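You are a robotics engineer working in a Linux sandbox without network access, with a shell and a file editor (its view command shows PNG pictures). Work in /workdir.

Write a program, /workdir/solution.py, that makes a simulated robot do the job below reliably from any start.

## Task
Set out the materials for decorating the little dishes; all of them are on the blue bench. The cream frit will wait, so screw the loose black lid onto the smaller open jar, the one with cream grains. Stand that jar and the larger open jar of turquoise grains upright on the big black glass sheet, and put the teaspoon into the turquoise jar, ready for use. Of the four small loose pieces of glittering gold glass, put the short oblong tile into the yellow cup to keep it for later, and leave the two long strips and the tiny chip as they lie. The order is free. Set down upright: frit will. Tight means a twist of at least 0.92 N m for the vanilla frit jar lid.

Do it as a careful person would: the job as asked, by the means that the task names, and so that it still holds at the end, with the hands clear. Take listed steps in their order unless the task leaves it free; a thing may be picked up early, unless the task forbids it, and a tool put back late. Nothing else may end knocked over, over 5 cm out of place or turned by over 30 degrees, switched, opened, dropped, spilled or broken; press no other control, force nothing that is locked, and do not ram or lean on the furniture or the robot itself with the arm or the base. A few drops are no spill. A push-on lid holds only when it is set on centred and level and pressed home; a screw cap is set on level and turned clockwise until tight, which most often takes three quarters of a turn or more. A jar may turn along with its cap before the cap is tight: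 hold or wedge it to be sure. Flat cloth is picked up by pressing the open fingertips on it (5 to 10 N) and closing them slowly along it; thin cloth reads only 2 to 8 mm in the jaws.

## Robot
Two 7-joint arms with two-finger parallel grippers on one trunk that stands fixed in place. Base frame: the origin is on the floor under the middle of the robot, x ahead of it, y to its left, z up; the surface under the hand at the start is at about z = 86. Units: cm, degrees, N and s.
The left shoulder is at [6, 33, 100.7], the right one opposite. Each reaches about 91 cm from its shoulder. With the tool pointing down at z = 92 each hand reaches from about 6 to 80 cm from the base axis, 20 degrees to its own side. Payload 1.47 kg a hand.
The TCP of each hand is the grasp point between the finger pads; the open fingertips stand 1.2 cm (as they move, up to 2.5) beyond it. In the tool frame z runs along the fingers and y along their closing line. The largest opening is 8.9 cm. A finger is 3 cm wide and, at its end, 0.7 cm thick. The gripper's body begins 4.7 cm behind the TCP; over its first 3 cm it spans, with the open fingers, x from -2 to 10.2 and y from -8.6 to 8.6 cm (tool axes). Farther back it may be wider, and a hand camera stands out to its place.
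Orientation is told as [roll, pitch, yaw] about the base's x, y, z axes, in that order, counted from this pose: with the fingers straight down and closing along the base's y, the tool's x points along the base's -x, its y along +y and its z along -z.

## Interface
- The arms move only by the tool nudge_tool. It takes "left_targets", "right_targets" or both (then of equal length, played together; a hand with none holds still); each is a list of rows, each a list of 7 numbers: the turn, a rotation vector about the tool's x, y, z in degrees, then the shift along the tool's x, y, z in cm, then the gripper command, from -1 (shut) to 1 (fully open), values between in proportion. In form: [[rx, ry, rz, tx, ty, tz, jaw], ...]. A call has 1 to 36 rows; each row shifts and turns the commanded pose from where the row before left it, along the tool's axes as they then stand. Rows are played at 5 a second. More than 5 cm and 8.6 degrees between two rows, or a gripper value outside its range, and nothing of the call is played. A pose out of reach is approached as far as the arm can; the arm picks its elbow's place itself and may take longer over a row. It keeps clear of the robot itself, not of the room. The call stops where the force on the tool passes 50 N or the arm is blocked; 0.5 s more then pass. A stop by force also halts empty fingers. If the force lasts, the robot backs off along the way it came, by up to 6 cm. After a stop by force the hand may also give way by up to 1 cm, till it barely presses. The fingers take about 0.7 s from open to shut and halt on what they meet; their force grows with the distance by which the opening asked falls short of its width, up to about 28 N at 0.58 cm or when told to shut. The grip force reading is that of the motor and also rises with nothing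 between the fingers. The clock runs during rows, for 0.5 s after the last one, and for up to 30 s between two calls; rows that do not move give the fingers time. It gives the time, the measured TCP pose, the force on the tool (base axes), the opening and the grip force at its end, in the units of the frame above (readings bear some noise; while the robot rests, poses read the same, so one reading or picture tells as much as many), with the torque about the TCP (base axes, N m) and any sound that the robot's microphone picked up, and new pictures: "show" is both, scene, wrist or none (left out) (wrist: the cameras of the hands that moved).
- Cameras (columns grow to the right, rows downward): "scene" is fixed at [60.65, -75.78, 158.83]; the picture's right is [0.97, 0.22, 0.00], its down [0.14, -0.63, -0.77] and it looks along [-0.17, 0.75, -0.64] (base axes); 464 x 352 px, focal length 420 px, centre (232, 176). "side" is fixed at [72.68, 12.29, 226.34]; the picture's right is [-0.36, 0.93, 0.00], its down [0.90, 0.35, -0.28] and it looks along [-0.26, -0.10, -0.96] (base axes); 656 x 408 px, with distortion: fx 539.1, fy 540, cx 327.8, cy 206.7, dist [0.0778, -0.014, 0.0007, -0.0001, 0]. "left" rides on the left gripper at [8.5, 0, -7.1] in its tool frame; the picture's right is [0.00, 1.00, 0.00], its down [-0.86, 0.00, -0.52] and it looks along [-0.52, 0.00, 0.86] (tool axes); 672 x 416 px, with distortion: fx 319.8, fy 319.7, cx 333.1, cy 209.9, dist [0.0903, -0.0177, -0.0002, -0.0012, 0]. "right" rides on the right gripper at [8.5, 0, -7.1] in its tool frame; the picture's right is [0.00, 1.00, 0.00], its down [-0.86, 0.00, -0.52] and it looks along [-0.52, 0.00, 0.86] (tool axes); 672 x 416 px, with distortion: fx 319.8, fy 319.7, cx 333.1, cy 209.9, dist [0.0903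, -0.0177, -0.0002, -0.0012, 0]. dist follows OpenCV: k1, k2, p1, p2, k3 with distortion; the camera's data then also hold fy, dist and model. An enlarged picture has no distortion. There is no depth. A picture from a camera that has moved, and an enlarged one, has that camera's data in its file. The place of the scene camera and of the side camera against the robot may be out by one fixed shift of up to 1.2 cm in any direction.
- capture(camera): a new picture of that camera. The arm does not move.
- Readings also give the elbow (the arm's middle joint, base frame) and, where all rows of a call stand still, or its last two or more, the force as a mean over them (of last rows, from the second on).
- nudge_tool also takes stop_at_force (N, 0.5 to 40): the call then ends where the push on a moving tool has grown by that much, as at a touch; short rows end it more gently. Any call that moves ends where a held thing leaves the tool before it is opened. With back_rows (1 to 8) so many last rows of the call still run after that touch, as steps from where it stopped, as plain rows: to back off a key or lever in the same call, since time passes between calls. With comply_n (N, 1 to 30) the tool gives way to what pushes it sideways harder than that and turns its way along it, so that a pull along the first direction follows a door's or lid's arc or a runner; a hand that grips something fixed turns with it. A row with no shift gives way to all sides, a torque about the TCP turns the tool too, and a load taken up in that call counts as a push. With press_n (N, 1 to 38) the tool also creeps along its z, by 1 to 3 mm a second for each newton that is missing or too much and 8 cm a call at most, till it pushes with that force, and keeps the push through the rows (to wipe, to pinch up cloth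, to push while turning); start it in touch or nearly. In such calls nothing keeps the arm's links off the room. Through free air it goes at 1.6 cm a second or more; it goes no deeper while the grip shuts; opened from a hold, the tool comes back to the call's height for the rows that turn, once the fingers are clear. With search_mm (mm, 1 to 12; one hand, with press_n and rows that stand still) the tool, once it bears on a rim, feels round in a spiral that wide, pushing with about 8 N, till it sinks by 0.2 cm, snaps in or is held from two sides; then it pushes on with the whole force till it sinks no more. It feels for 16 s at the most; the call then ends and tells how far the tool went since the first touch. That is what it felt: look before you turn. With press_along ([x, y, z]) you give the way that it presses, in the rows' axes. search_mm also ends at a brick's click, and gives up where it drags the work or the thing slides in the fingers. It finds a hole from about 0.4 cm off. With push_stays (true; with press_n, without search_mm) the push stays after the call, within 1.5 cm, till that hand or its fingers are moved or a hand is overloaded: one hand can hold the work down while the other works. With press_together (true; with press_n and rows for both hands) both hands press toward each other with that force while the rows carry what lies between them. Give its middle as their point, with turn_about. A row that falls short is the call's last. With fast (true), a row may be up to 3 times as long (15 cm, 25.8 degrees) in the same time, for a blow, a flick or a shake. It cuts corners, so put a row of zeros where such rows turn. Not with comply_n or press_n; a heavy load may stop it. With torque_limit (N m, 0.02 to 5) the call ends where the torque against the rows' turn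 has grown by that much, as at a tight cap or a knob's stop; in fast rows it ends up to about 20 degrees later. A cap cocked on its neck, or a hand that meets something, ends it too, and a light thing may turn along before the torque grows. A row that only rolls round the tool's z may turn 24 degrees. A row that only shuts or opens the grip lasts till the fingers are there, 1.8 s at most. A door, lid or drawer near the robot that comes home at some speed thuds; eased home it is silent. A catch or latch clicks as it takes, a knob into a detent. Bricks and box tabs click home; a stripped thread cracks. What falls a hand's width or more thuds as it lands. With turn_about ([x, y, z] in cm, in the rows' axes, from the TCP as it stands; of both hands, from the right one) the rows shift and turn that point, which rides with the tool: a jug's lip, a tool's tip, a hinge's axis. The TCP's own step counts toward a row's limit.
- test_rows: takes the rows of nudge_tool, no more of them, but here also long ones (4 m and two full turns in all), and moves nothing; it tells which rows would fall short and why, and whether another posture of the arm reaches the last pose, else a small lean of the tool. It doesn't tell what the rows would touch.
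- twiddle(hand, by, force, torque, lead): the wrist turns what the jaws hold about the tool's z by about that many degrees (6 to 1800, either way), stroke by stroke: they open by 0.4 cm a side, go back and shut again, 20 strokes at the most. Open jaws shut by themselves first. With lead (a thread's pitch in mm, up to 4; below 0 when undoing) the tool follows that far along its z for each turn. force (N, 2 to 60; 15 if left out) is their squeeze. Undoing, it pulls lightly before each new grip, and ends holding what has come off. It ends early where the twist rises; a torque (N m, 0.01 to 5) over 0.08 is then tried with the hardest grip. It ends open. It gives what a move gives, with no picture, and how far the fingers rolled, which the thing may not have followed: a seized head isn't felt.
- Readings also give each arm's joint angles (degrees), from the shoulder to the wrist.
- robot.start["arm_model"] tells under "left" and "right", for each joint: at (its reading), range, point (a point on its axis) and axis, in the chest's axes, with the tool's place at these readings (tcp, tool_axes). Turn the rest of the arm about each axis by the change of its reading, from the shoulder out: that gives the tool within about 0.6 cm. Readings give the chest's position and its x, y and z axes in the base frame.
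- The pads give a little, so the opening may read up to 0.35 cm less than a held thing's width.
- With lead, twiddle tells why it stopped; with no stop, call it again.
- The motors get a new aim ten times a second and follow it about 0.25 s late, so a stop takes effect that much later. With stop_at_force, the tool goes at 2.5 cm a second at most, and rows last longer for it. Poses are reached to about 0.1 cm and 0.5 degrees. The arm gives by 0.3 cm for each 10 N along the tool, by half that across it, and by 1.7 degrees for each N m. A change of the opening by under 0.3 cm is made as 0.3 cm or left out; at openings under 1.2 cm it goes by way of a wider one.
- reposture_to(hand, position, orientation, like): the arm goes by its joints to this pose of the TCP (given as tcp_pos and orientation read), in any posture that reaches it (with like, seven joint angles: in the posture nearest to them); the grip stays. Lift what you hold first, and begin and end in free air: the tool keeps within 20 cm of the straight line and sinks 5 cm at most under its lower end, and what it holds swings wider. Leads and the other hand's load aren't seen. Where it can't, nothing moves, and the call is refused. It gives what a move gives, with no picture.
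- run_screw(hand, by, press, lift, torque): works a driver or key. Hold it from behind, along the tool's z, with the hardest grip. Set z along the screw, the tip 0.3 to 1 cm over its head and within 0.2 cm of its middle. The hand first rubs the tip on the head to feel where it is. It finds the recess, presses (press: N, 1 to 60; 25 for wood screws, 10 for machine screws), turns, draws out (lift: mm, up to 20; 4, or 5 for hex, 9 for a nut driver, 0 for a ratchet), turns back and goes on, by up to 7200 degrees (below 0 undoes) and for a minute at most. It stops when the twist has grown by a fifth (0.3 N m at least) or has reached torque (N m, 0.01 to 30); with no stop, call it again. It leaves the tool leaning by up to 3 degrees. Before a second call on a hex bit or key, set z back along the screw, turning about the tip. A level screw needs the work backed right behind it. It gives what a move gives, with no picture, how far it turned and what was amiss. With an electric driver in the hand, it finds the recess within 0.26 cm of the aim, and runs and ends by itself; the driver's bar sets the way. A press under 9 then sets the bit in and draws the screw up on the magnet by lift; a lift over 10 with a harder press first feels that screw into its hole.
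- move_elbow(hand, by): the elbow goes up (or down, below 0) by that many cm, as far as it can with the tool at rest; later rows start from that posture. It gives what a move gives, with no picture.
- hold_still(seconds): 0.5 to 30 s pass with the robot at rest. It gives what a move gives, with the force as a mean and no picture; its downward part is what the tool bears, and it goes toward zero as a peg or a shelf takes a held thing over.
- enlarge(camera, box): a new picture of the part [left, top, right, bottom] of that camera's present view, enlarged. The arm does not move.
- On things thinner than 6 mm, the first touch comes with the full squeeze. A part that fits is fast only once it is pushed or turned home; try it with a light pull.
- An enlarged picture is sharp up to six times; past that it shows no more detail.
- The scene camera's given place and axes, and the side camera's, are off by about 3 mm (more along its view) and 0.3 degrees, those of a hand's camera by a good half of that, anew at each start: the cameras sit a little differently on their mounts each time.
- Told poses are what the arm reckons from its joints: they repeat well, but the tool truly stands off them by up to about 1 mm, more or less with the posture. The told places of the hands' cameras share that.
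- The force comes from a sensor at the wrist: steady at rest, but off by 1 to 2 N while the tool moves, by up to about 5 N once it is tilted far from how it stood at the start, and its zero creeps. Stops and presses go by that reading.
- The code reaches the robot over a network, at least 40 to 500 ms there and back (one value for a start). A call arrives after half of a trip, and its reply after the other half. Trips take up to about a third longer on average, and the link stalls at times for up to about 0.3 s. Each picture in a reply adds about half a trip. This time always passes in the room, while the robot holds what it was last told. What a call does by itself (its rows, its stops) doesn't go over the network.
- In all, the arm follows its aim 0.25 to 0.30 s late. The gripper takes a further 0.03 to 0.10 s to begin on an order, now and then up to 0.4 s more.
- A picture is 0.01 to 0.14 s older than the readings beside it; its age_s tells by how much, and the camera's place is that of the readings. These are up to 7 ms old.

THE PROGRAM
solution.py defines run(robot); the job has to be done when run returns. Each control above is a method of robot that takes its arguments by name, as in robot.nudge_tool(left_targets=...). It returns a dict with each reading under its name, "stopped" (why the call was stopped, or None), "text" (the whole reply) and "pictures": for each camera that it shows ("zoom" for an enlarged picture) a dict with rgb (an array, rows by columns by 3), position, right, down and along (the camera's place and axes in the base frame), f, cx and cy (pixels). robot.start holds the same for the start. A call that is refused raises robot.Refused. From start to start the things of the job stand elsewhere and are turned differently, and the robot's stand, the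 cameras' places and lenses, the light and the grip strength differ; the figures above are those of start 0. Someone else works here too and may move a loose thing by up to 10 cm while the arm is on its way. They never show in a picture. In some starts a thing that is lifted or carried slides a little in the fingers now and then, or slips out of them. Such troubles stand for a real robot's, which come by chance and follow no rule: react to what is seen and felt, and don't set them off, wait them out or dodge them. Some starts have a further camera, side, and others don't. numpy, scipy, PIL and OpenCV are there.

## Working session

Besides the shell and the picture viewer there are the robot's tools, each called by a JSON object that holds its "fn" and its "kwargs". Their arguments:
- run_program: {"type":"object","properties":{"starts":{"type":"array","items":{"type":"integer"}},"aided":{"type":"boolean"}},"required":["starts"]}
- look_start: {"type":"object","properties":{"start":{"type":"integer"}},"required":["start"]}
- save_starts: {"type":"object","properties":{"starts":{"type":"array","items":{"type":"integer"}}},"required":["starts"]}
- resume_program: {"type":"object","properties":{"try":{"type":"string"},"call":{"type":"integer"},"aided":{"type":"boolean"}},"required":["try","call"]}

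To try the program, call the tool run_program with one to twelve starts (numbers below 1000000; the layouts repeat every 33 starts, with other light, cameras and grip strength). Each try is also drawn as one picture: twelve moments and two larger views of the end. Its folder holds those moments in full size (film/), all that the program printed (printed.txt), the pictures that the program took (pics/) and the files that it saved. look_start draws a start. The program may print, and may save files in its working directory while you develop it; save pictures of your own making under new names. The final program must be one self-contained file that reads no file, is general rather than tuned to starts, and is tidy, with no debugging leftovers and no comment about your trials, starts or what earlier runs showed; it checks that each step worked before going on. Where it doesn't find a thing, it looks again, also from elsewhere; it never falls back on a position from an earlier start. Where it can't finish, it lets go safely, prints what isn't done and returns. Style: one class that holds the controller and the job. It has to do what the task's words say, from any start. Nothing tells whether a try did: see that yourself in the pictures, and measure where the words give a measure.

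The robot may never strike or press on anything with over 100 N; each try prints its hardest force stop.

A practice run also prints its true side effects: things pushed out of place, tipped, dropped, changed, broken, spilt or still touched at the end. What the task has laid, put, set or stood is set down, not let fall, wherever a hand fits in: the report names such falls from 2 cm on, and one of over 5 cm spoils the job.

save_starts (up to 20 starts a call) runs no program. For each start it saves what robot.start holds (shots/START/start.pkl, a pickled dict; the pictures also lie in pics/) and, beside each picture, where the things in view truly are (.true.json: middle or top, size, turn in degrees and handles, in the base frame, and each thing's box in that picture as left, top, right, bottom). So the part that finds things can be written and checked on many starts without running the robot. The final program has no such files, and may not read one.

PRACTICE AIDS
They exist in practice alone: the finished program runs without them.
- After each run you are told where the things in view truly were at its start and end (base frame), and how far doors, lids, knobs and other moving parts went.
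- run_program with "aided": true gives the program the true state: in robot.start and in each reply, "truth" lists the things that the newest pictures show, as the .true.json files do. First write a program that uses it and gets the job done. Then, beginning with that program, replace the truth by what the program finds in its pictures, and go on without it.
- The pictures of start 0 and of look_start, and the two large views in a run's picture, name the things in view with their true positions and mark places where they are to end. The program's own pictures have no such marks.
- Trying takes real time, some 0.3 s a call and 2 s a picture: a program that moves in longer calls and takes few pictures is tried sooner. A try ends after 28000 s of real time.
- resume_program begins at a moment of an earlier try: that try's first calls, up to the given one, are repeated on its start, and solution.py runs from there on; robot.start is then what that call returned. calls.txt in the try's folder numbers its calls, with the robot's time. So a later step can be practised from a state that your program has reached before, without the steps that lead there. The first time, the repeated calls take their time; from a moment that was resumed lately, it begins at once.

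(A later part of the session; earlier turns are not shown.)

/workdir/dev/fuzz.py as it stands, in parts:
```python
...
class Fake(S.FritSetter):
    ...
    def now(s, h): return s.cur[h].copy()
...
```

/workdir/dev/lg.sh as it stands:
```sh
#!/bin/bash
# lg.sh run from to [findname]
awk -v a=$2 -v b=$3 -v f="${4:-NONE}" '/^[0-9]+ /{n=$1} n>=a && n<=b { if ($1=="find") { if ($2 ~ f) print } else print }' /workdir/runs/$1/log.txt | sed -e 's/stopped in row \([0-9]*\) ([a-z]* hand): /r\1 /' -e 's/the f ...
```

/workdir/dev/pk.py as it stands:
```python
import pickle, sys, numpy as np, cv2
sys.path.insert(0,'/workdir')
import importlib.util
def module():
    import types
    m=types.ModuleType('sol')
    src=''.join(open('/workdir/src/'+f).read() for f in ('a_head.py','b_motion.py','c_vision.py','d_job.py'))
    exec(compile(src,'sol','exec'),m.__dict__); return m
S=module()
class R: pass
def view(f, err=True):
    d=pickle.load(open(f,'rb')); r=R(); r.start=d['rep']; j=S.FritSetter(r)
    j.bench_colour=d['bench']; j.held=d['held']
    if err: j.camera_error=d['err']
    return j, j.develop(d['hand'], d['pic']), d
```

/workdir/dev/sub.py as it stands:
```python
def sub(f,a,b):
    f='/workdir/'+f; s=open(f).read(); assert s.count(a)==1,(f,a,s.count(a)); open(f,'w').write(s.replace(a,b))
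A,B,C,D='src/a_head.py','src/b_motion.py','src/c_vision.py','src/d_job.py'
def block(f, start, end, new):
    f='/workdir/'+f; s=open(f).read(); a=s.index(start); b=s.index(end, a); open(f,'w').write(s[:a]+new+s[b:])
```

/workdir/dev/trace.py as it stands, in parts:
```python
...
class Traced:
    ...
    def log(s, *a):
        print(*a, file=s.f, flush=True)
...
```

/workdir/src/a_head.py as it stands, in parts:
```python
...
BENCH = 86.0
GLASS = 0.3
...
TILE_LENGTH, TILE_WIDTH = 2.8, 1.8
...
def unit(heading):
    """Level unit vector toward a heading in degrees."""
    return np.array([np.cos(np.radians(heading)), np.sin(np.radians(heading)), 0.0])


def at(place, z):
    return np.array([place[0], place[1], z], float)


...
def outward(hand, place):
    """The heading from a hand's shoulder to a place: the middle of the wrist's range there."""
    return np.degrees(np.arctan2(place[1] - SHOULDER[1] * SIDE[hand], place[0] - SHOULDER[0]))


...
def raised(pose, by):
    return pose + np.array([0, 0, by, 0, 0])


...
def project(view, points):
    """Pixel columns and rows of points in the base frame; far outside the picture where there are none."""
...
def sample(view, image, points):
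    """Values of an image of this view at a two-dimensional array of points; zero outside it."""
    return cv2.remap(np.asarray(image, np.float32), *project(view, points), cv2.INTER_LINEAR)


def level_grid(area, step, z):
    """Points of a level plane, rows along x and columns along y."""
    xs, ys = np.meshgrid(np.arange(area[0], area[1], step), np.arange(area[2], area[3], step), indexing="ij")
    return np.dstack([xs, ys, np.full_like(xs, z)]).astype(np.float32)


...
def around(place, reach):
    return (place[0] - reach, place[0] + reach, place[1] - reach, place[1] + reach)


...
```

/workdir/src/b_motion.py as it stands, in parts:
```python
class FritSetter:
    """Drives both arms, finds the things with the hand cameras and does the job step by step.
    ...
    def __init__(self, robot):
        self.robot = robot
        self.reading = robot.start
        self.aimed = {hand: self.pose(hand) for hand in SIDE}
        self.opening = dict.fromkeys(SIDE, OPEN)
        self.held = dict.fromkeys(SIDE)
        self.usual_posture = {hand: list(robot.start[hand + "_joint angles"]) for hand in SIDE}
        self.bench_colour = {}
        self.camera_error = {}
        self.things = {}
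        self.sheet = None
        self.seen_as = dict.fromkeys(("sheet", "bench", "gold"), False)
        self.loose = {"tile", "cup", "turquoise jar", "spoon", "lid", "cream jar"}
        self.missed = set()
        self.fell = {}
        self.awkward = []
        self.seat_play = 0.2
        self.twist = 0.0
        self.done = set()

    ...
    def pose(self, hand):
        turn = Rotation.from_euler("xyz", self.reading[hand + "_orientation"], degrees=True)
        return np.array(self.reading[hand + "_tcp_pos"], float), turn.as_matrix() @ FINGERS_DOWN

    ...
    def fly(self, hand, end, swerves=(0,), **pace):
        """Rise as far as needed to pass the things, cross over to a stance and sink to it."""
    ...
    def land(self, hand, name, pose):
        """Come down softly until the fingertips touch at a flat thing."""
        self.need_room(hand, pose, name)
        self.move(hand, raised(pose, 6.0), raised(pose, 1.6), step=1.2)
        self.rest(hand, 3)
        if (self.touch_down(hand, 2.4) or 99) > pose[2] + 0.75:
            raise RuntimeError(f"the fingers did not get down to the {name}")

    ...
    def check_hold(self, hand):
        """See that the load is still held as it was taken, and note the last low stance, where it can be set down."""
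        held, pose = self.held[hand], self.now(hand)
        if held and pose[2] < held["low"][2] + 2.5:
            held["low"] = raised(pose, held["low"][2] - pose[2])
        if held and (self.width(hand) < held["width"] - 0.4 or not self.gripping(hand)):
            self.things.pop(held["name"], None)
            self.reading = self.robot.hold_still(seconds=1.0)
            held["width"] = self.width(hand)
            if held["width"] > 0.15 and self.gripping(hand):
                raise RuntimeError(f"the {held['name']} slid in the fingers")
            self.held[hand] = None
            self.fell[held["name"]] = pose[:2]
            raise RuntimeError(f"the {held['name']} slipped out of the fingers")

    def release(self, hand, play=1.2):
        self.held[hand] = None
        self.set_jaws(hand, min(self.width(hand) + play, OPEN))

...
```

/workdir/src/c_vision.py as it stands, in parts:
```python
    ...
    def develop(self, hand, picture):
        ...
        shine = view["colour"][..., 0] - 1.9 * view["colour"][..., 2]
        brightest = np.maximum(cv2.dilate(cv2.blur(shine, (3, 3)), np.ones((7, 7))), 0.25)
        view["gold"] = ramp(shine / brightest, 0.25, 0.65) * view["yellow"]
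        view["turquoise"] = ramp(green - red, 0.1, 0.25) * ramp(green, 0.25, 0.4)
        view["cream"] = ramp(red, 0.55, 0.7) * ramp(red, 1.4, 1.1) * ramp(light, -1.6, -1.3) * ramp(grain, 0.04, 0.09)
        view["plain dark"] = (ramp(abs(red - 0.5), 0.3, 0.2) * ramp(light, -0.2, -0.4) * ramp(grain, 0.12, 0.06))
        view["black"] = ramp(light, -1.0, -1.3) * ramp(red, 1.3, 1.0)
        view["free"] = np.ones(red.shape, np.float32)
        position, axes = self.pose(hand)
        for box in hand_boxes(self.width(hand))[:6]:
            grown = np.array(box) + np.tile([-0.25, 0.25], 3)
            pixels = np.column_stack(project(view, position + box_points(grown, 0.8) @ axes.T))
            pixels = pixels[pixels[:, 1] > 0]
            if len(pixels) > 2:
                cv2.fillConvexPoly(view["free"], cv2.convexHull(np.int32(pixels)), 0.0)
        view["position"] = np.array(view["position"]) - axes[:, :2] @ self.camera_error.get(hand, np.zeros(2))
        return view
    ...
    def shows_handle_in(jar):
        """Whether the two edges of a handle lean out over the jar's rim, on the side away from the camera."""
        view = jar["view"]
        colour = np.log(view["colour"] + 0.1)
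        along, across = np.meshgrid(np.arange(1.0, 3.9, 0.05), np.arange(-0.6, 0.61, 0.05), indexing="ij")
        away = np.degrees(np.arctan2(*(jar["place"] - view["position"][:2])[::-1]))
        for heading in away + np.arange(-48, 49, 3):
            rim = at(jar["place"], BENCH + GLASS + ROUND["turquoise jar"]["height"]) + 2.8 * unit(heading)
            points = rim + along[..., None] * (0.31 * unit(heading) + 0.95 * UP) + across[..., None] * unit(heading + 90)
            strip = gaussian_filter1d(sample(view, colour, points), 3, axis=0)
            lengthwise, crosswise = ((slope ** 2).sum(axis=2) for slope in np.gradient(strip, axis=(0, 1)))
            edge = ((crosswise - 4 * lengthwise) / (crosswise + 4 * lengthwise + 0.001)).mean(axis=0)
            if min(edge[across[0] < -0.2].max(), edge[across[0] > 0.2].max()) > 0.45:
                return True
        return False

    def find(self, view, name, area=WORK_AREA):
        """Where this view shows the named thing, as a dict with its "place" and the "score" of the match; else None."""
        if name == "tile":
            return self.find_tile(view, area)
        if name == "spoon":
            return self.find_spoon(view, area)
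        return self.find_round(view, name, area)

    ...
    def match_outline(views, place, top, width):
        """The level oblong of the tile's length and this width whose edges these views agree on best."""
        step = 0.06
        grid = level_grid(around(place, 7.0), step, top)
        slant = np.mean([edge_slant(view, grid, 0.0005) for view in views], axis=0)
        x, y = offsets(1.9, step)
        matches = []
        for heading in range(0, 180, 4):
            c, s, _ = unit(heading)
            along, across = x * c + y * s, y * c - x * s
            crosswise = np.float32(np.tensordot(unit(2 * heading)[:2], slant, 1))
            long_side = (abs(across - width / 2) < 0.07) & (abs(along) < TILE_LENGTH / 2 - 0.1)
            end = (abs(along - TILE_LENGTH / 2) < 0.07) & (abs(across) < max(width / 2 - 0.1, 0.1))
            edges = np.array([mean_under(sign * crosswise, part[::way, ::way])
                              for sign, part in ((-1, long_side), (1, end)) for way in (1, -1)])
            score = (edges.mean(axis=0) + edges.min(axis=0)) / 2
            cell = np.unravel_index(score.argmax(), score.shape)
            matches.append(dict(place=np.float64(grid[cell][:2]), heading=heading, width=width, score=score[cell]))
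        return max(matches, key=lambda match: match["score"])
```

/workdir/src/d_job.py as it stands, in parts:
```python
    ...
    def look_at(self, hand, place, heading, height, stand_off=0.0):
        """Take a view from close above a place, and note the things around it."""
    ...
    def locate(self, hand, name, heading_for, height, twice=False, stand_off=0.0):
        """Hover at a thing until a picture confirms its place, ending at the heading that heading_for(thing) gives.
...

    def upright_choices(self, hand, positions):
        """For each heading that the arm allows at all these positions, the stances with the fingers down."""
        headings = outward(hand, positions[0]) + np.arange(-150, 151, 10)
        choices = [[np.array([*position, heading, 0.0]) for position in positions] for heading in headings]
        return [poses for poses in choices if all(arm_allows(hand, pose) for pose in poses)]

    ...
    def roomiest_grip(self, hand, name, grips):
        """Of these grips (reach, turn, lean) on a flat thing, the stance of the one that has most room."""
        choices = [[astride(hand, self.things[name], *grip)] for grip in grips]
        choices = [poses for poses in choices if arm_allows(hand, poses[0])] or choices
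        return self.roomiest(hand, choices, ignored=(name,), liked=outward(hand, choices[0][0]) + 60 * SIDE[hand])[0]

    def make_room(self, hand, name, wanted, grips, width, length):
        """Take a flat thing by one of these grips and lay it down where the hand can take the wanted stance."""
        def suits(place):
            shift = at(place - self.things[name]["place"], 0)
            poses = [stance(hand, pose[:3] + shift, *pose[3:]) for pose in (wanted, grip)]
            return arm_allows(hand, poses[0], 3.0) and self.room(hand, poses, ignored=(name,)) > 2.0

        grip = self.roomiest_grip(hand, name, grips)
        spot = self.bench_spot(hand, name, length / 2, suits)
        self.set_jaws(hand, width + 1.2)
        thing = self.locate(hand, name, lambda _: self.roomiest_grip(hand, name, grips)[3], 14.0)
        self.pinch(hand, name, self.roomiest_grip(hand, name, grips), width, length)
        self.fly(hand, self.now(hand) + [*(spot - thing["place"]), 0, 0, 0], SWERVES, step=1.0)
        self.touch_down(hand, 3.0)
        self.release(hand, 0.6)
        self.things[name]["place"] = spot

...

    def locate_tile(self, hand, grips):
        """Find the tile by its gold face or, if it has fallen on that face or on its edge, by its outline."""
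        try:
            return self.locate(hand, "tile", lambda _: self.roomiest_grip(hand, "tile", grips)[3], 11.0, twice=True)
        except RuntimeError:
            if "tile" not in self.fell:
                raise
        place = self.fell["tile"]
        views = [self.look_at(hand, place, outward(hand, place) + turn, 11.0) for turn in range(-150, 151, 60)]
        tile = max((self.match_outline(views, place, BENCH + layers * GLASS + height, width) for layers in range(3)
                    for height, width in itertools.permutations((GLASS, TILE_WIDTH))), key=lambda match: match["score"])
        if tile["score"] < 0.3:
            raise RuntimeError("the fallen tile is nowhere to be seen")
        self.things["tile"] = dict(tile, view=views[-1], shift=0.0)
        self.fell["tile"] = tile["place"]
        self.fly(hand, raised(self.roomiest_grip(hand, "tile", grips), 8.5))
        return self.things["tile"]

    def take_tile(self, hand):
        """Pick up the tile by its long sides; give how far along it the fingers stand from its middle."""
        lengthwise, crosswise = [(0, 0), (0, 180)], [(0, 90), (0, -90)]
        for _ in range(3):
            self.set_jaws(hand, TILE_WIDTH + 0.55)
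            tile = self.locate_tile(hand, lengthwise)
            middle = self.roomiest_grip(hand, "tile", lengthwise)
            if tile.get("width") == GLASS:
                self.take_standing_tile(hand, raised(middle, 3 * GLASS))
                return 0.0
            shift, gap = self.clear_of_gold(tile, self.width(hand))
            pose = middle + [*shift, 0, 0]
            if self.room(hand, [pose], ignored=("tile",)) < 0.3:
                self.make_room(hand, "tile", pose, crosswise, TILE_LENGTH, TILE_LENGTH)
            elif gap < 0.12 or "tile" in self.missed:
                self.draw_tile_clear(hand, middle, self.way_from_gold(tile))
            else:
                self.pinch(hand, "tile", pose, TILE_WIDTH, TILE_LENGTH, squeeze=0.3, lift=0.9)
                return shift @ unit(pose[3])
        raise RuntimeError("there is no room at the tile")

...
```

```bash
cd /workdir; grep -v "^  *find\|^  *|" runs/037_start157/log.txt | sed -n '10,130p' | grep -v "CAP\|capture\|surveys\|locate>sight\|sight>look_at" | cut -c1-150 | head -50
```

```text
10 30.0 take_tile>pinch>land l n3 p=[66.7,19.64,90.06] o=[-0.1,0.1,-123.4] F=[-0.2,-0.2,0.1] M=[0.02,-0.03,0.01] w=2.37 g=0.1 q7=45 
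11 33.1 pinch>land>touch_down l n17 p=[66.7,19.65,88.83] o=[-0.1,0.1,-123.4] F=[-0.2,0.1,0.4] M=[0.01,-0.02,-0.01] w=2.37 g=0.1 q7=44 STOP stopped in 
12 34.6 pinch>grasp>set_jaws l n2 p=[66.71,19.64,88.84] o=[-0.1,0.1,-123.4] F=[0.0,-0.2,0.1] M=[0.03,-0.01,0.01] w=1.79 g=8.1 q7=44 
13 35.5 take_tile>pinch>grasp l n1 p=[66.71,19.64,88.84] o=[-0.1,0.1,-123.4] F=[0.0,0.0,0.1] M=[0.01,-0.01,0.01] w=1.79 g=7.3 q7=44 
14 37.1 keep_tile>take_tile>pinch l n5 p=[66.67,19.62,89.68] o=[-0.1,0.1,-123.4] F=[-0.1,-0.2,0.0] M=[0.03,-0.01,0.0] w=1.79 g=7.1 q7=45 
15 38.6 keep_tile>skim>lift_elbow l n0 p=[66.68,19.62,89.73] o=[0.0,0.2,-123.4] F=[-0.1,-0.2,-0.2] M=[0.03,-0.02,0.01] w=1.79 g=7.2 q7=60 
16 44.2 keep_tile>skim l n25 p=[51.93,38.3,89.68] o=[0.0,0.1,-123.4] F=[-0.1,-0.1,0.1] M=[0.02,-0.01,0.0] w=1.79 g=7.3 q7=48 
18 47.2 look_at>fly>check_hold r n0 p=[36.0,-62.05,120.0] o=[0.1,-0.1,44.9] F=[-0.2,0.3,-0.1] M=[-0.04,-0.02,0.0] w=8.9 g=0.1 q7=92 
FREE HANDS
19 49.3 freed>free_hands>withdraw l n7 p=[48.54,40.45,107.04] o=[0.1,0.1,-124.9] F=[-0.1,-0.2,0.0] M=[0.03,-0.01,0.0] w=1.47 g=0.1 q7=50 
20 50.3 take_turn>to_viewpoint>fly r n2 p=[36.0,-62.05,120.0] o=[0.1,-0.1,44.9] F=[-0.2,0.3,-0.1] M=[-0.04,-0.03,0.0] w=8.9 g=0.0 q7=92 
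21 51.5 keep_tile>set_jaws l n2 p=[48.55,40.45,107.01] o=[0.0,0.1,-124.9] F=[-0.1,-0.2,0.1] M=[0.02,-0.01,0.01] w=2.37 g=0.0 q7=50 
34 81.0 to_viewpoint>fly>lift_elbow l n0 p=[44.83,18.06,122.06] o=[0.1,0.0,89.9] F=[-0.2,0.0,0.1] M=[0.01,-0.03,-0.01] w=2.37 g=0.1 q7=-63 
38 93.3 to_viewpoint>unwind>reposture l n0 p=[35.96,62.07,119.97] o=[0.2,0.1,-44.8] F=[0.0,0.1,0.1] M=[0.0,-0.01,-0.01] w=2.37 g=0.1 q7=118 
39 94.3 to_viewpoint>unwind>fly l n2 p=[36.06,61.93,120.0] o=[0.1,0.1,-44.9] F=[-0.1,-0.1,0.0] M=[0.02,-0.02,0.0] w=2.37 g=0.1 q7=118 
43 108.1 to_viewpoint>unwind>reposture l n0 p=[35.0,12.0,126.97] o=[-0.1,0.1,0.2] F=[-0.3,-0.3,-0.1] M=[0.03,-0.05,0.01] w=2.37 g=0.1 q7=-132 
44 109.2 to_viewpoint>unwind>fly l n2 p=[35.0,12.02,127.0] o=[-0.1,0.0,-0.3] F=[-0.2,-0.3,0.2] M=[0.03,-0.03,0.0] w=2.37 g=0.1 q7=-132 
46 112.8 look_at>fly>lift_elbow l n0 p=[34.99,11.99,127.0] o=[-0.1,0.1,-0.3] F=[-0.3,-0.3,0.1] M=[0.03,-0.05,0.0] w=2.37 g=0.0 q7=-141 
55 143.8 to_viewpoint>unwind>reposture l n0 p=[35.0,12.02,126.98] o=[-0.1,0.0,0.1] F=[-0.3,0.0,0.1] M=[0.01,-0.06,0.0] w=2.37 g=0.1 q7=-133 
56 144.9 to_viewpoint>unwind>fly l n2 p=[34.98,12.01,126.99] o=[-0.1,0.0,0.1] F=[-0.3,-0.4,0.0] M=[0.06,-0.06,0.0] w=2.37 g=0.1 q7=-133 
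58 147.8 look_at>fly>lift_elbow l n0 p=[34.98,12.01,126.99] o=[-0.1,0.0,0.1] F=[-0.3,-0.3,0.0] M=[0.04,-0.06,0.0] w=2.37 g=0.0 q7=-133 
63 164.4 to_viewpoint>unwind>reposture l n0 p=[35.98,62.03,120.05] o=[0.3,0.1,-44.9] F=[-0.3,0.0,-0.2] M=[0.02,-0.06,0.0] w=2.37 g=0.1 q7=105 
64 165.5 to_viewpoint>unwind>fly l n2 p=[36.05,61.98,119.99] o=[-0.3,0.0,-44.9] F=[-0.1,-0.3,0.1] M=[0.03,-0.03,0.0] w=2.37 g=0.1 q7=104 
68 179.3 to_viewpoint>unwind>reposture l n0 p=[35.0,12.04,127.01] o=[0.1,-0.2,0.2] F=[-0.4,0.0,0.1] M=[0.0,-0.07,0.01] w=2.37 g=0.0 q7=-133 
69 180.4 to_viewpoint>unwind>fly l n2 p=[35.03,11.93,127.02] o=[-0.4,0.1,-0.5] F=[-0.4,-0.2,0.1] M=[0.03,-0.08,0.01] w=2.37 g=0.0 q7=-134 
71 183.5 to_viewpoint>fly>lift_elbow l n0 p=[35.03,11.94,127.01] o=[-0.4,0.1,-0.4] F=[-0.4,-0.2,0.1] M=[0.04,-0.06,0.01] w=2.37 g=0.1 q7=-134 
74 190.1 to_viewpoint>fly>lift_elbow l n0 p=[45.01,17.92,121.92] o=[0.3,0.1,89.9] F=[-0.3,0.0,0.0] M=[0.0,-0.06,0.0] w=2.37 g=0.0 q7=-65 
77 201.2 locate_tile>look_at>fly l n23 p=[48.63,40.25,96.86] o=[0.1,0.3,39.7] F=[-0.3,0.1,0.2] M=[-0.01,-0.05,-0.01] w=2.37 g=0.1 q7=-131 
79 203.8 locate_tile>look_at>fly l n9 p=[48.59,40.25,96.8] o=[0.1,0.2,99.7] F=[-0.3,0.2,0.0] M=[-0.03,-0.06,0.0] w=2.37 g=0.1 q7=-79 
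81 206.6 locate_tile>look_at>fly l n10 p=[48.6,40.27,96.86] o=[0.4,-0.1,159.4] F=[-0.2,0.0,0.0] M=[0.0,-0.04,0.0] w=2.37 g=0.1 q7=-22 
83 209.4 locate_tile>look_at>fly l n10 p=[48.55,40.26,96.89] o=[0.1,-0.3,-140.4] F=[-0.4,-0.1,0.1] M=[0.01,-0.06,-0.01] w=2.37 g=0.0 q7=36 
85 212.0 locate_tile>look_at>fly l n9 p=[48.57,40.3,96.83] o=[-0.3,-0.2,-80.5] F=[-0.3,0.1,0.1] M=[0.0,-0.05,-0.01] w=2.37 g=0.1 q7=94 
87 214.8 locate_tile>look_at>fly l n10 p=[48.61,40.24,96.86] o=[-0.4,0.1,-20.4] F=[-0.3,0.1,0.0] M=[-0.02,-0.07,0.0] w=2.37 g=0.0 q7=154 
89 222.7 take_tile>locate_tile>fly l n23 p=[51.37,43.61,96.83] o=[0.1,-0.2,175.8] F=[-0.3,-0.1,0.1] M=[0.01,-0.06,0.0] w=2.37 g=0.0 q7=-17 
90 225.2 take_tile>pinch>land l n9 p=[51.32,43.64,89.98] o=[0.0,-0.2,175.8] F=[-0.2,0.1,0.2] M=[-0.01,-0.05,0.0] w=2.37 g=0.1 q7=-20 
91 226.4 take_tile>pinch>land l n3 p=[51.33,43.64,90.0] o=[0.0,-0.2,175.8] F=[-0.3,0.0,0.2] M=[0.0,-0.06,0.0] w=2.37 g=0.1 q7=-20 
92 229.4 pinch>land>touch_down l n17 p=[51.38,43.67,88.56] o=[0.1,-0.2,175.8] F=[-0.4,-0.2,0.6] M=[0.01,-0.04,-0.01] w=2.37 g=0.1 q7=-22 STOP stopped 
93 230.4 pinch>grasp>set_jaws l n2 p=[51.38,43.68,88.57] o=[0.0,-0.2,175.8] F=[-0.1,0.0,0.3] M=[0.0,-0.05,-0.01] w=1.76 g=6.7 q7=-22 
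94 231.3 take_tile>pinch>grasp l n1 p=[51.38,43.68,88.57] o=[0.0,-0.2,175.8] F=[0.0,0.0,0.3] M=[0.01,-0.04,-0.01] w=1.76 g=6.5 q7=-22 
95 232.9 keep_tile>take_tile>pinch l n5 p=[51.36,43.66,89.38] o=[0.1,-0.2,175.8] F=[-0.3,-0.1,0.0] M=[0.01,-0.05,-0.01] w=1.76 g=6.9 q7=-21 
98 236.9 keep_tile l n4 p=[44.12,48.37,94.94] o=[0.1,-0.1,171.8] F=[-0.4,-0.1,0.2] M=[0.02,-0.08,-0.01] w=1.76 g=6.2 q7=-22 
99 240.1 keep_tile>touch_down l n13 p=[44.16,48.36,89.99] o=[0.1,-0.1,171.9] F=[-0.3,0.0,0.1] M=[0.01,-0.07,0.0] w=1.76 g=6.9 q7=-25 
100 241.3 keep_tile>release>set_jaws l n2 p=[44.16,48.36,89.99] o=[0.1,-0.1,171.9] F=[-0.3,-0.1,0.1] M=[0.02,-0.07,-0.01] w=2.21 g=0.0 q7=-25 
101 242.6 keep_tile l n3 p=[44.18,48.42,90.98] o=[0.1,-0.1,171.9] F=[-0.2,-0.1,-0.2] M=[0.01,-0.05,0.0] w=2.21 g=0.0 q7=-24 
102 243.8 keep_tile>set_jaws l n2 p=[44.18,48.41,90.97] o=[0.1,-0.1,171.9] F=[-0.2,0.0,-0.1] M=[0.01,-0.04,0.01] w=1.31 g=0.0 q7=-24 
103 246.2 keep_tile>withdraw l n9 p=[44.21,48.34,106.95] o=[0.1,-0.1,171.9] F=[-0.3,-0.2,0.1] M=[0.04,-0.06,-0.01] w=1.31 g=0.1 q7=-21 
114 269.5 to_viewpoint>fly>lift_elbow l n0 p=[46.82,45.31,102.01] o=[0.0,0.0,-45.0] F=[-0.3,0.1,0.1] M=[-0.01,-0.05,-0.01] w=1.31 g=0.1 q7=125 
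128 306.7 look_at>fly>lift_elbow l n0 p=[35.01,11.87,127.17] o=[0.0,0.0,0.1] F=[-0.2,0.1,-0.2] M=[-0.01,-0.05,-0.01] w=1.31 g=0.1 q7=-134 
```

```bash
cd /workdir; W=150 dev/lg.sh 037_start157 16 90 'tile' | grep "find tile {" ; W=200 dev/lg.sh 037_start157 17 19 'tile'; cat > /tmp/t.py <<'E'
import sys,glob,itertools; sys.path.insert(0,'dev')
from pk import *
vs=[view(f'runs/037_start157/v{n:03d}_left.pkl')[1] for n in (78,80,82,84,86,88)]
for l in range(3):
    for h,w in itertools.permutations((.3,1.8)):
        m=S.FritSetter.match_outline(vs,(48.5,40.4),86+l*.3+h,w); print(l,h,w,np.round(m['place'],1),m['heading'],round(float(m['score']),2))
cv2.imwrite('/tmp/o.png',np.vstack([np.hstack([cv2.resize(v['rgb'],None,fx=.7,fy=.7) for v in vs[i:i+3]]) for i in (0,3)])[...,::-1])
E
python3 /tmp/t.py
```

```text
        find tile {'place': [65.78, 15.0], 'heading': 0.69, 'score': 0.68}
        find tile {'place': [65.71, 14.93], 'heading': 2.92, 'score': 0.66}
        find tile {'place': [65.9, 15.09], 'heading': 3.71, 'score': 0.68}
17 45.7 sight>look_at>fly l n10 p=[48.59,40.4,95.67] o=[0.1,0.1,-125.0] F=[-0.1,-0.1,-0.1] M=[0.01,-0.01,0.01] w=1.47 g=0.1 q7=49 STOP r5 the held thing left the tool; the commanded pose is now the 
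18 47.2 look_at>fly>check_hold r n0 p=[36.0,-62.05,120.0] o=[0.1,-0.1,44.9] F=[-0.2,0.3,-0.1] M=[-0.04,-0.02,0.0] w=8.9 g=0.1 q7=92 
FREE HANDS
19 49.3 freed>free_hands>withdraw l n7 p=[48.54,40.45,107.04] o=[0.1,0.1,-124.9] F=[-0.1,-0.2,0.0] M=[0.03,-0.01,0.0] w=1.47 g=0.1 q7=50 
0 0.3 1.8 [51.3 43.8] 176 0.78
0 1.8 0.3 [54.2 45.3] 0 0.15
1 0.3 1.8 [51.4 43.8] 176 0.57
1 1.8 0.3 [54.2 46. ] 0 0.13
2 0.3 1.8 [51.5 43.8] 176 0.34
2 1.8 0.3 [50.1 43.7] 152 0.12
```

View /tmp/o.png

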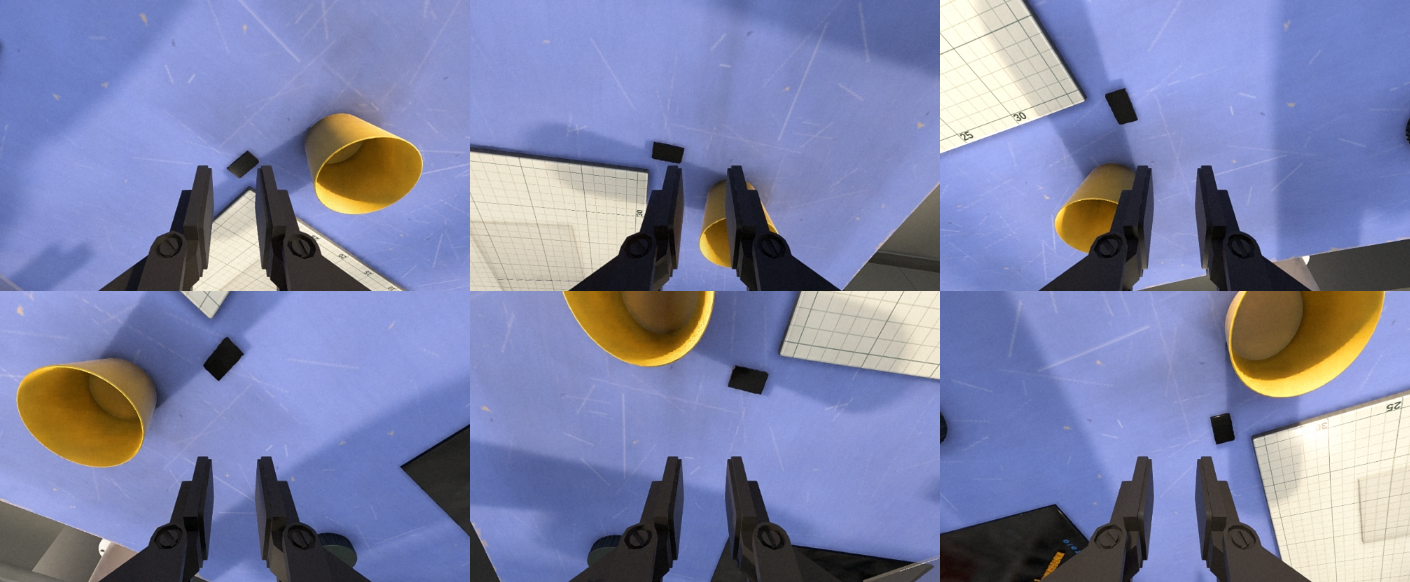

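```bash
cd /workdir; cat > /tmp/e.py <<'E'
import sys; sys.path.insert(0,'dev')
from sub import *
sub(C,'grid = level_grid(around(place, 7.0), step, top)','grid = level_grid(around(place, 10.0), step, top)')
sub(B,'or 99) > pose[2] + 0.75:','or 99) > pose[2] + 1.1:')
E
python3 /tmp/e.py; cat > /tmp/t.py <<'E'
import sys,glob,itertools,time; sys.path.insert(0,'dev')
from pk import *
def go(vs,p):
    t=time.time(); print([(l,h,np.round(m['place'],1).tolist(),round(float(m['score']),2)) for l in range(3) for h,w in itertools.permutations((.3,1.8)) for m in [S.FritSetter.match_outline(vs,p,86+l*.3+h,w)]],round(time.time()-t))
vs=[view(f'runs/037_start157/v{n:03d}_left.pkl')[1] for n in (78,80,82,84,86,88)]
go(vs,(48.5,40.4)); go(vs,(62,48))
go([view(f'runs/034_start4/e{n}_left.pkl')[1] for n in range(6)],(66.8,9.6))
go([view(f'runs/036_start4/v{n:03d}_left.pkl')[1] for n in range(50,61,2)],(66.8,9.6))
go([view(f'runs/036_start4/v{n:03d}_left.pkl')[1] for n in range(110,121,2)],(66.8,9.6))
E
python3 /tmp/t.py
```

```text
[(0, 0.3, [51.3, 43.8], 0.78), (0, 1.8, [53.1, 47.4], 0.15), (1, 0.3, [51.4, 43.8], 0.57), (1, 1.8, [53.0, 47.3], 0.15), (2, 0.3, [51.5, 43.8], 0.34), (2, 1.8, [48.3, 46.7], 0.15)] 7
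[(0, 0.3, [58.1, 48.6], 0.17), (0, 1.8, [52.9, 47.4], 0.15), (1, 0.3, [57.5, 48.1], 0.26), (1, 1.8, [53.0, 47.2], 0.15), (2, 0.3, [57.4, 48.0], 0.27), (2, 1.8, [55.7, 48.7], 0.13)] 7
[(0, 0.3, [69.8, 6.6], 0.21), (0, 1.8, [67.9, 9.0], 0.27), (1, 0.3, [65.9, 8.3], 0.19), (1, 1.8, [67.8, 9.1], 0.43), (2, 0.3, [71.7, 12.5], 0.18), (2, 1.8, [67.8, 9.0], 0.25)] 7
[(0, 0.3, [68.9, 8.9], 0.23), (0, 1.8, [72.1, 11.2], 0.2), (1, 0.3, [68.7, 8.8], 0.4), (1, 1.8, [63.6, 6.9], 0.2), (2, 0.3, [68.7, 8.8], 0.45), (2, 1.8, [64.4, 6.7], 0.26)] 7
[(0, 0.3, [67.7, 10.8], 0.28), (0, 1.8, [74.0, 8.5], 0.19), (1, 0.3, [67.7, 10.8], 0.39), (1, 1.8, [64.4, 7.1], 0.21), (2, 0.3, [67.7, 10.8], 0.29), (2, 1.8, [64.4, 7.0], 0.24)] 7
```

```bash
cd /workdir; n=$(grep -B3 -m1 "FREE HANDS" runs/037_start166/log.txt | grep -o "^[0-9]*" | tail -1); W=170 dev/lg.sh 037_start166 $((n-26)) $((n+30)) 'spoon' | grep -v "^  *|" | cut -c1-140 | grep -v "fly r\|fly l"; echo; grep "seat_lid\|FREE\|take_round>grasp l" runs/037_start167/log.txt | cut -c1-170
```

```text
53 132.1 pinch>grasp>set_jaws r n2 p=[40.47,-35.39,88.95] o=[0.1,30.2,-43.7] F=[0.3,0.1,-0.1] M=[0.01,0.04,0.01] w=0.8 g=27.8 q7=-158 
54 133.0 take_spoon>pinch>grasp r n1 p=[40.48,-35.39,88.95] o=[0.1,30.2,-43.6] F=[0.3,0.1,0.0] M=[0.0,0.03,0.01] w=0.8 g=28.0 q7=-158 
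55 134.5 put_spoon>take_spoon>pinch r n4 p=[40.55,-35.41,90.72] o=[0.1,30.2,-43.6] F=[0.3,-0.1,-0.3] M=[0.0,0.03,0.01] w=0.8 g=27.3 q7=-157 
56 135.5 put_spoon>skim>lift_elbow r n0 p=[40.54,-35.41,90.7] o=[0.1,30.2,-43.6] F=[0.3,0.1,-0.2] M=[-0.02,0.02,0.02] w=0.8 g=28.0 q7=-157 
57 139.0 put_spoon>skim r n14 p=[48.92,-25.58,90.79] o=[0.1,30.2,-43.6] F=[0.4,-0.2,-0.3] M=[0.01,0.04,0.01] w=0.8 g=27.7 q7=-149 
59 L>s>look_at CAP 
61 147.5 put_spoon r n11 p=[58.42,-14.22,104.88] o=[0.3,-49.7,-50.8] F=[-0.1,0.0,0.1] M=[0.03,0.01,0.02] w=0.8 g=27.8 q7=-75 
62 149.4 put_spoon>touch_down r n6 p=[58.41,-14.22,101.88] o=[0.3,-49.7,-50.8] F=[-0.2,0.1,0.1] M=[0.03,0.01,0.02] w=0.8 g=27.7 q7=-72 
63 154.5 put_spoon>touch_down r n23 p=[58.43,-14.19,97.93] o=[0.3,-49.7,-50.8] F=[-0.5,0.0,1.0] M=[0.02,-0.04,0.05] w=0.8 g=28.2 q7=-68 STOP
64 155.6 put_spoon>set_jaws r n2 p=[58.42,-14.25,97.93] o=[0.3,-49.7,-50.8] F=[-0.5,0.4,0.0] M=[0.01,-0.04,0.04] w=1.6 g=0.0 q7=-68 
65 158.1 put_spoon r n9 p=[54.57,-9.53,103.05] o=[0.3,-49.7,-50.8] F=[-0.3,-0.1,-0.1] M=[0.0,-0.03,0.03] w=1.6 g=0.0 q7=-70 
66 159.6 put_spoon>withdraw r n4 p=[54.58,-9.55,106.99] o=[0.3,-49.7,-50.8] F=[-0.2,0.0,-0.2] M=[-0.02,-0.03,0.01] w=1.6 g=0.1 q7=-73 
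67 161.2 put_spoon>spoon_is_in_jar>set_jaws r n2 p=[54.58,-9.57,106.99] o=[0.1,-49.8,-50.6] F=[-0.2,-0.1,-0.2] M=[0.0,-0.04,0.02] w=8.88 g=0
69 L>s>look_at CAP 
71 L>s>look_at CAP 
73 L>s>look_at CAP 
75 L>s>look_at CAP 
77 L>s>look_at CAP 
79 L>s>look_at CAP 
FREE HANDS
82 put_spoon>surveys CAP 
        find spoon {'place': [59.7, 17.81], 'heading': -172.94, 'score': 0.55}
84 put_spoon>surveys CAP 
        find spoon None
86 put_spoon>surveys CAP 
        find spoon None
88 put_spoon>surveys CAP 
        find spoon {'place': [58.41, -29.41], 'heading': -169.07, 'score': 0.53}
89 211.8 look_at>fly>lift_elbow r n0 p=[35.98,-62.03,120.01] o=[-0.2,0.1,45.1] F=[-0.1,-0.3,-0.1] M=[0.04,-0.01,0.0] w=8.88 g=0.1 q7=100 
91 L>s>look_at CAP 
93 L>s>look_at CAP 
95 L>s>look_at CAP 
97 L>s>look_at CAP 
99 236.7 start_lid>take_round>set_jaws l n2 p=[35.98,62.0,119.99] o=[0.0,0.0,-44.8] F=[0.2,0.2,0.5] M=[-0.04,0.02,0.0] w=8.56 g=0.0 q7=95 
101 L>s>look_at CAP 
103 L>s>look_at CAP 
104 252.7 start_lid>take_round l n8 p=[41.04,13.89,90.83] o=[0.1,-0.2,-78.6] F=[0.3,0.0,0.5] M=[-0.01,0.03,-0.01] w=8.56 g=0.1 q7=130 
105 255.0 start_lid>take_round l n8 p=[41.01,13.89,88.27] o=[0.1,-0.2,-78.6] F=[0.2,0.0,0.3] M=[-0.02,0.02,0.01] w=8.56 g=0.1 q7=130 
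106 256.5 take_round>grasp>set_jaws l n2 p=[41.01,13.89,88.28] o=[0.1,-0.2,-78.6] F=[0.4,0.1,0.2] M=[-0.02,0.04,0.0] w=6.68 g=27.4 q7=130 
107 257.4 start_lid>take_round>grasp l n1 p=[41.01,13.89,88.28] o=[0.1,-0.2,-78.6] F=[0.3,0.1,0.3] M=[-0.02,0.03,0.0] w=6.68 g=27.6 q7=130 
108 258.9 start_lid l n4 p=[41.04,13.88,89.74] o=[0.1,-0.2,-78.5] F=[0.5,0.2,0.2] M=[-0.04,0.07,-0.01] w=6.68 g=28.2 q7=130 

78 206.2 start_lid>take_round>grasp l n1 p=[41.02,14.0,88.25] o=[0.0,-0.1,-78.8] F=[-0.3,-0.2,0.3] M=[0.05,-0.05,0.01] w=6.69 g=28.4 q7=130 
83 216.7 start_lid>seat_lid l n9 p=[35.05,-5.41,97.76] o=[-0.2,0.1,-83.2] F=[0.3,0.0,0.1] M=[0.02,0.04,0.0] w=6.59 g=25.3 q7=150 
84 218.1 start_lid>seat_lid l n3 p=[35.07,-5.42,97.79] o=[-0.2,0.1,-83.2] F=[0.3,-0.2,0.4] M=[0.05,0.05,0.0] w=6.59 g=25.5 q7=150 
FREE HANDS
101 266.8 start_lid>take_round>grasp l n1 p=[38.78,6.43,88.29] o=[-0.1,0.0,-78.8] F=[0.0,-0.2,0.5] M=[0.05,0.0,0.01] w=6.59 g=27.7 q7=140 
105 274.5 start_lid>seat_lid l n9 p=[35.29,-5.44,97.87] o=[0.2,0.2,-82.4] F=[0.1,0.1,0.4] M=[-0.01,0.04,0.01] w=6.59 g=27.7 q7=151 
106 275.9 start_lid>seat_lid l n3 p=[35.29,-5.45,97.88] o=[0.2,0.2,-82.4] F=[0.0,0.0,0.3] M=[0.02,0.01,0.01] w=6.59 g=27.6 q7=151 
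107 279.2 start_lid>seat_lid>touch_down l n23 p=[35.32,-5.48,96.99] o=[0.2,0.2,-82.4] F=[0.0,0.3,1.0] M=[-0.01,0.0,0.01] w=6.59 g=27.5 q7=151 STOP stopped in row 12 (left
FREE HANDS
124 326.8 start_lid>take_round>grasp l n1 p=[38.8,6.38,88.35] o=[-0.2,-0.1,-79.1] F=[0.5,-0.5,1.0] M=[0.08,0.0,0.0] w=6.59 g=27.6 q7=140 
128 334.5 start_lid>seat_lid l n9 p=[35.09,-5.47,97.97] o=[0.1,0.0,-82.8] F=[0.0,0.0,0.3] M=[0.01,0.0,0.01] w=6.59 g=27.4 q7=150 
129 335.9 start_lid>seat_lid l n3 p=[35.09,-5.49,97.99] o=[0.1,0.0,-82.8] F=[-0.1,0.0,0.5] M=[0.01,-0.02,0.01] w=6.59 g=27.9 q7=150 
130 340.3 start_lid>seat_lid>touch_down l n23 p=[35.11,-5.53,96.38] o=[0.1,0.0,-82.8] F=[-0.3,-0.1,0.3] M=[0.03,-0.06,0.01] w=6.59 g=27.8 q7=150 STOP stopped in row 18 (l
185 483.4 carry>take_round>grasp l n1 p=[35.41,-5.34,95.75] o=[0.1,0.1,-2.4] F=[-0.4,-0.5,1.6] M=[0.0,-0.04,0.01] w=6.59 g=26.8 q7=-132 
FREE HANDS
```

```bash
cd /workdir; cat > /tmp/t.py <<'E'
import sys,glob,itertools,time; sys.path.insert(0,'dev')
from pk import *
ims=[]
for n in (69,71,73,75,77,79,95,97):
    j,v,d=view(f'runs/037_start166/v{n:03d}_right.pkl')
    u,w=S.project(v,np.array([[58.8,-14.5,97]])); u=int(u[0]); w=int(w[0])
    im=np.pad(v['rgb'],((250,250),(250,250),(0,0)))[w+250-130:w+250+110,u+250-130:u+250+130]
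    ims.append(cv2.resize(im,None,fx=1.3,fy=1.3,interpolation=cv2.INTER_CUBIC))
cv2.imwrite('/tmp/o.png',np.vstack([np.hstack(ims[:4]),np.hstack(ims[4:])])[...,::-1])
E
python3 /tmp/t.py; for r in runs/03[27]_*; do echo -n "$(grep -c 'put_spoon>spoon_is_in_jar\|spoon_is_in_jar>locate' $r/log.txt):$(awk '/put_spoon>spoon_is_in_jar/{f=1} f&&/capture/{c++} f&&/start_lid|take_turn/{print c; exit}' $r/log.txt) "; done
```

```text
2:1 2:1 2:1 2:1 2:1 2:1 2:1 2:1 2:1 2:1 3:2 2:1 1:1 1:1 1:1 1:1 1:1 1:1 1:1 1:1 1:1 1:6 1:1 1:1 
```

View /tmp/o.png

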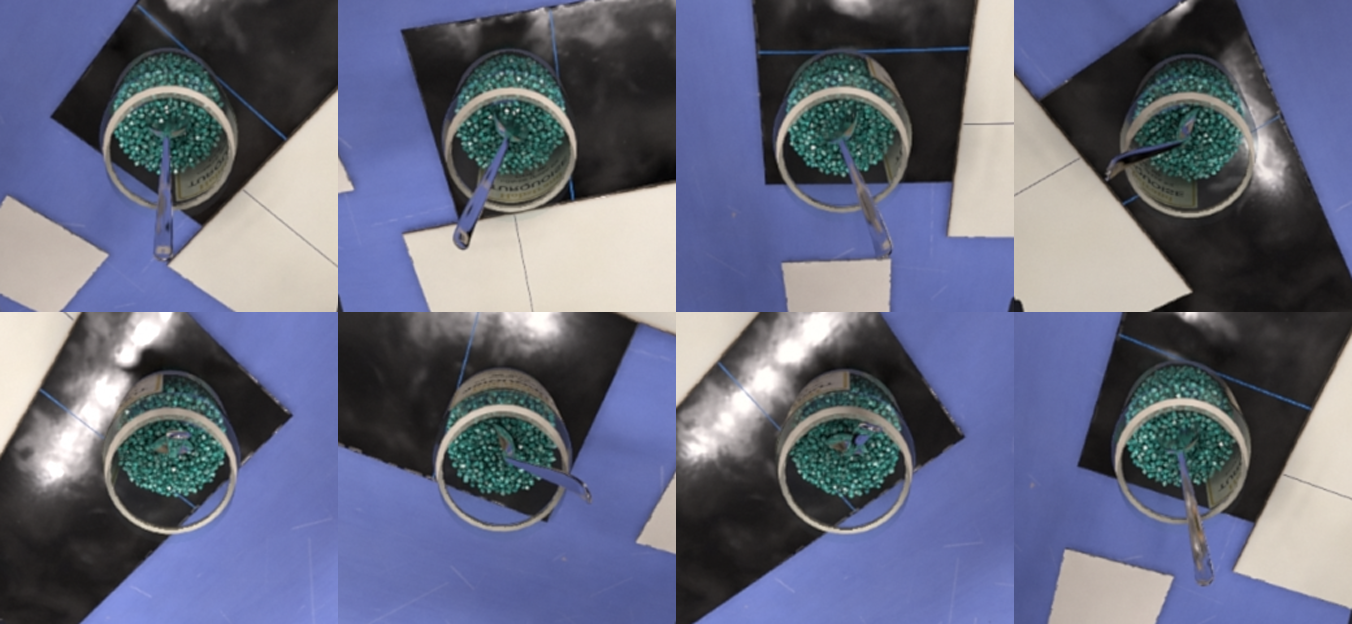

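```bash
cd /workdir; cat > /tmp/t.py <<'E'
import sys,glob,itertools,time,re; sys.path.insert(0,'dev')
from pk import *
from multiprocessing import Pool
from scipy.ndimage import gaussian_filter1d
def score(jar,lo,hi):
    view = jar["view"]; colour = np.log(view["colour"] + 0.1)
    along, across = np.meshgrid(np.arange(lo, hi, 0.05), np.arange(-0.6, 0.61, 0.05), indexing="ij")
    away = np.degrees(np.arctan2(*(jar["place"] - view["position"][:2])[::-1])); best=-1
    for heading in away + np.arange(-48, 49, 3):
        rim = S.at(jar["place"], 86.3 + 11) + 2.8 * S.unit(heading)
        points = rim + along[..., None] * (0.31 * S.unit(heading) + 0.95 * S.UP) + across[..., None] * S.unit(heading + 90)
        strip = gaussian_filter1d(S.sample(view, colour, points), 3, axis=0)
        l, c = ((slope ** 2).sum(axis=2) for slope in np.gradient(strip, axis=(0, 1)))
        edge = ((c - 4 * l) / (c + 4 * l + 0.001)).mean(axis=0)
        best=max(best,min(edge[across[0] < -0.2].max(), edge[across[0] > 0.2].max()))
    return best
jobs=[]
for r in sorted(glob.glob('runs/03[027]_*')):
    L=[l.split() for l in open(r+'/log.txt') if re.match(r'\d+ ',l)]
    state=0; got=0
    for l in L:
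        t=' '.join(l[:4])
        if 'stand_turquoise>carry>touch_down' in t or 'carry>touch_down r' in t: state=1
        elif 'put_spoon' in t and state==1: state=0
        if 'put_spoon>spoon_is_in_jar' in t: state=2; got=0
        if 'capture' in t and 'right' in ' '.join(l[:6]) and 'surveys' not in t:
            if state==1: jobs.append((r,int(l[0]),0))
            if state==2 and got<(3 if '166' in r else 1): jobs.append((r,int(l[0]),1)); got+=1
def one(a):
    r,n,k=a; j,v,d=view(f'{r}/v{n:03d}_right.pkl'); f=j.find(v,'turquoise jar',(50,75,-30,20))
    if not f: return None
    f['view']=v; return (k,)+tuple(round(float(score(f,lo,hi)),2) for lo,hi in ((1,3.9),(-2,3.9),(-3.5,3.9),(-3,0),(-1.5,1.5)))+(r[5:],)
cv2.setNumThreads(1)
with Pool(4) as p: res=[x for x in p.map(one,jobs) if x]
for k in (0,1):
    a=np.array([x[1:6] for x in res if x[0]==k]); print(k,len(a)); print(np.sort(a,0)[-5:] if k==0 else np.sort(a,0)[:7])
print([x for x in res if '166' in x[-1]])
E
python3 /tmp/t.py
```

```text
0 36
[[ 0.07 -0.02  0.01 -0.02 -0.14]
 [ 0.08 -0.    0.04  0.02 -0.13]
 [ 0.12  0.01  0.05  0.05 -0.11]
 [ 0.12  0.02  0.1   0.08 -0.07]
 [ 0.13  0.04  0.16  0.1  -0.06]]
1 38
[[ 0.33  0.07  0.2   0.25 -0.  ]
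 [ 0.34  0.33  0.36  0.33  0.38]
 [ 0.35  0.36  0.37  0.35  0.49]
 [ 0.39  0.36  0.38  0.38  0.51]
 [ 0.58  0.37  0.41  0.39  0.52]
 [ 0.62  0.46  0.43  0.4   0.52]
 [ 0.63  0.47  0.43  0.43  0.6 ]]
[(0, -0.0, -0.06, -0.05, -0.12, -0.17, '037_start166'), (1, 0.33, 0.33, 0.43, 0.79, 0.49, '037_start166'), (1, 0.39, 0.5, 0.38, 0.67, 0.72, '037_start166'), (1, 0.34, 0.36, 0.36, 0.62, 0.61, '037_start166')]
```

```bash
cd /workdir; cat > /tmp/e.py <<'E'
import sys; sys.path.insert(0,'dev')
from sub import *
sub(C,'edge[across[0] > 0.2].max()) > 0.45:','edge[across[0] > 0.2].max()) > 0.3:')
sub(B,'        self.fell = {}\n','        self.left_at = {}\n')
sub(B,'''            self.held[hand] = None
            self.fell[held["name"]] = pose[:2]
''','''            self.end_hold(hand)
''')
sub(B,'''    def release(self, hand, play=1.2):
        self.held[hand] = None
''','''    def end_hold(self, hand):
        """Note where the load has left the fingers."""
        if self.held[hand]:
            self.left_at[self.held[hand]["name"]] = self.now(hand)[:2]
        self.held[hand] = None

    def release(self, hand, play=1.2):
        self.end_hold(hand)
''')
block(D,'    def locate_tile(self, hand, grips):','    def take_tile(','')
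sub(D,'''    def make_room(self''','''    def locate_grip(self, hand, name, grips):
        """Hover at a flat thing, at the heading of the roomiest of these grips."""
        height, twice = (11.0, True) if name == "tile" else (14.0, False)
        try:
            return self.locate(hand, name, lambda _: self.roomiest_grip(hand, name, grips)[3], height, twice)
        except RuntimeError:
            if name != "tile" or name not in self.left_at:
                raise
        self.things[name] = self.fallen_tile(hand, self.left_at[name])
        self.left_at[name] = self.things[name]["place"]
        self.fly(hand, raised(self.roomiest_grip(hand, name, grips), 8.5))
        return self.things[name]

    def make_room(self''')
sub(D,'''        thing = self.locate(hand, name, lambda _: self.roomiest_grip(hand, name, grips)[3], 14.0)
''','''        thing = self.locate_grip(hand, name, grips)
''')
sub(D,'self.locate_tile(hand, lengthwise)','self.locate_grip(hand, "tile", lengthwise)')
sub(D,'''    def upright_choices(self''','''    def fallen_tile(self, hand, place):
        """Look from all sides for the outline of the tile: its gold does not show if it lies face down or stands on edge."""
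        views = [self.look_at(hand, place, outward(hand, place) + turn, 11.0) for turn in range(-150, 151, 60)]
        tile = max((self.match_outline(views, place, BENCH + layers * GLASS + height, width) for layers in range(3)
                    for height, width in itertools.permutations((GLASS, TILE_WIDTH))), key=lambda match: match["score"])
        if tile["score"] < 0.3:
            raise RuntimeError("the fallen tile is nowhere to be seen")
        return dict(tile, view=views[-1], shift=0.0)

    def upright_choices(self''')
E
python3 /tmp/e.py; awk 'length>130{print FILENAME": "FNR": "length}' src/*.py; grep -n "fell\b" src/*.py; python3 dev/fuzz.py 2120 2200 | tail -8; cat dev/x_tile.py
```

```text
src/b_motion.py:79:            raise RuntimeError(f"the {hand} hand fell short of its aim")
80 layouts, 0 failed


_run = run
def run(robot):
    def only(self):
        try:
            self.keep_tile()
        except RuntimeError as e:
            print("setback", e); self.free_hands(); self.keep_tile()
        print("ok")
    FritSetter.run = only
    _run(robot)
```

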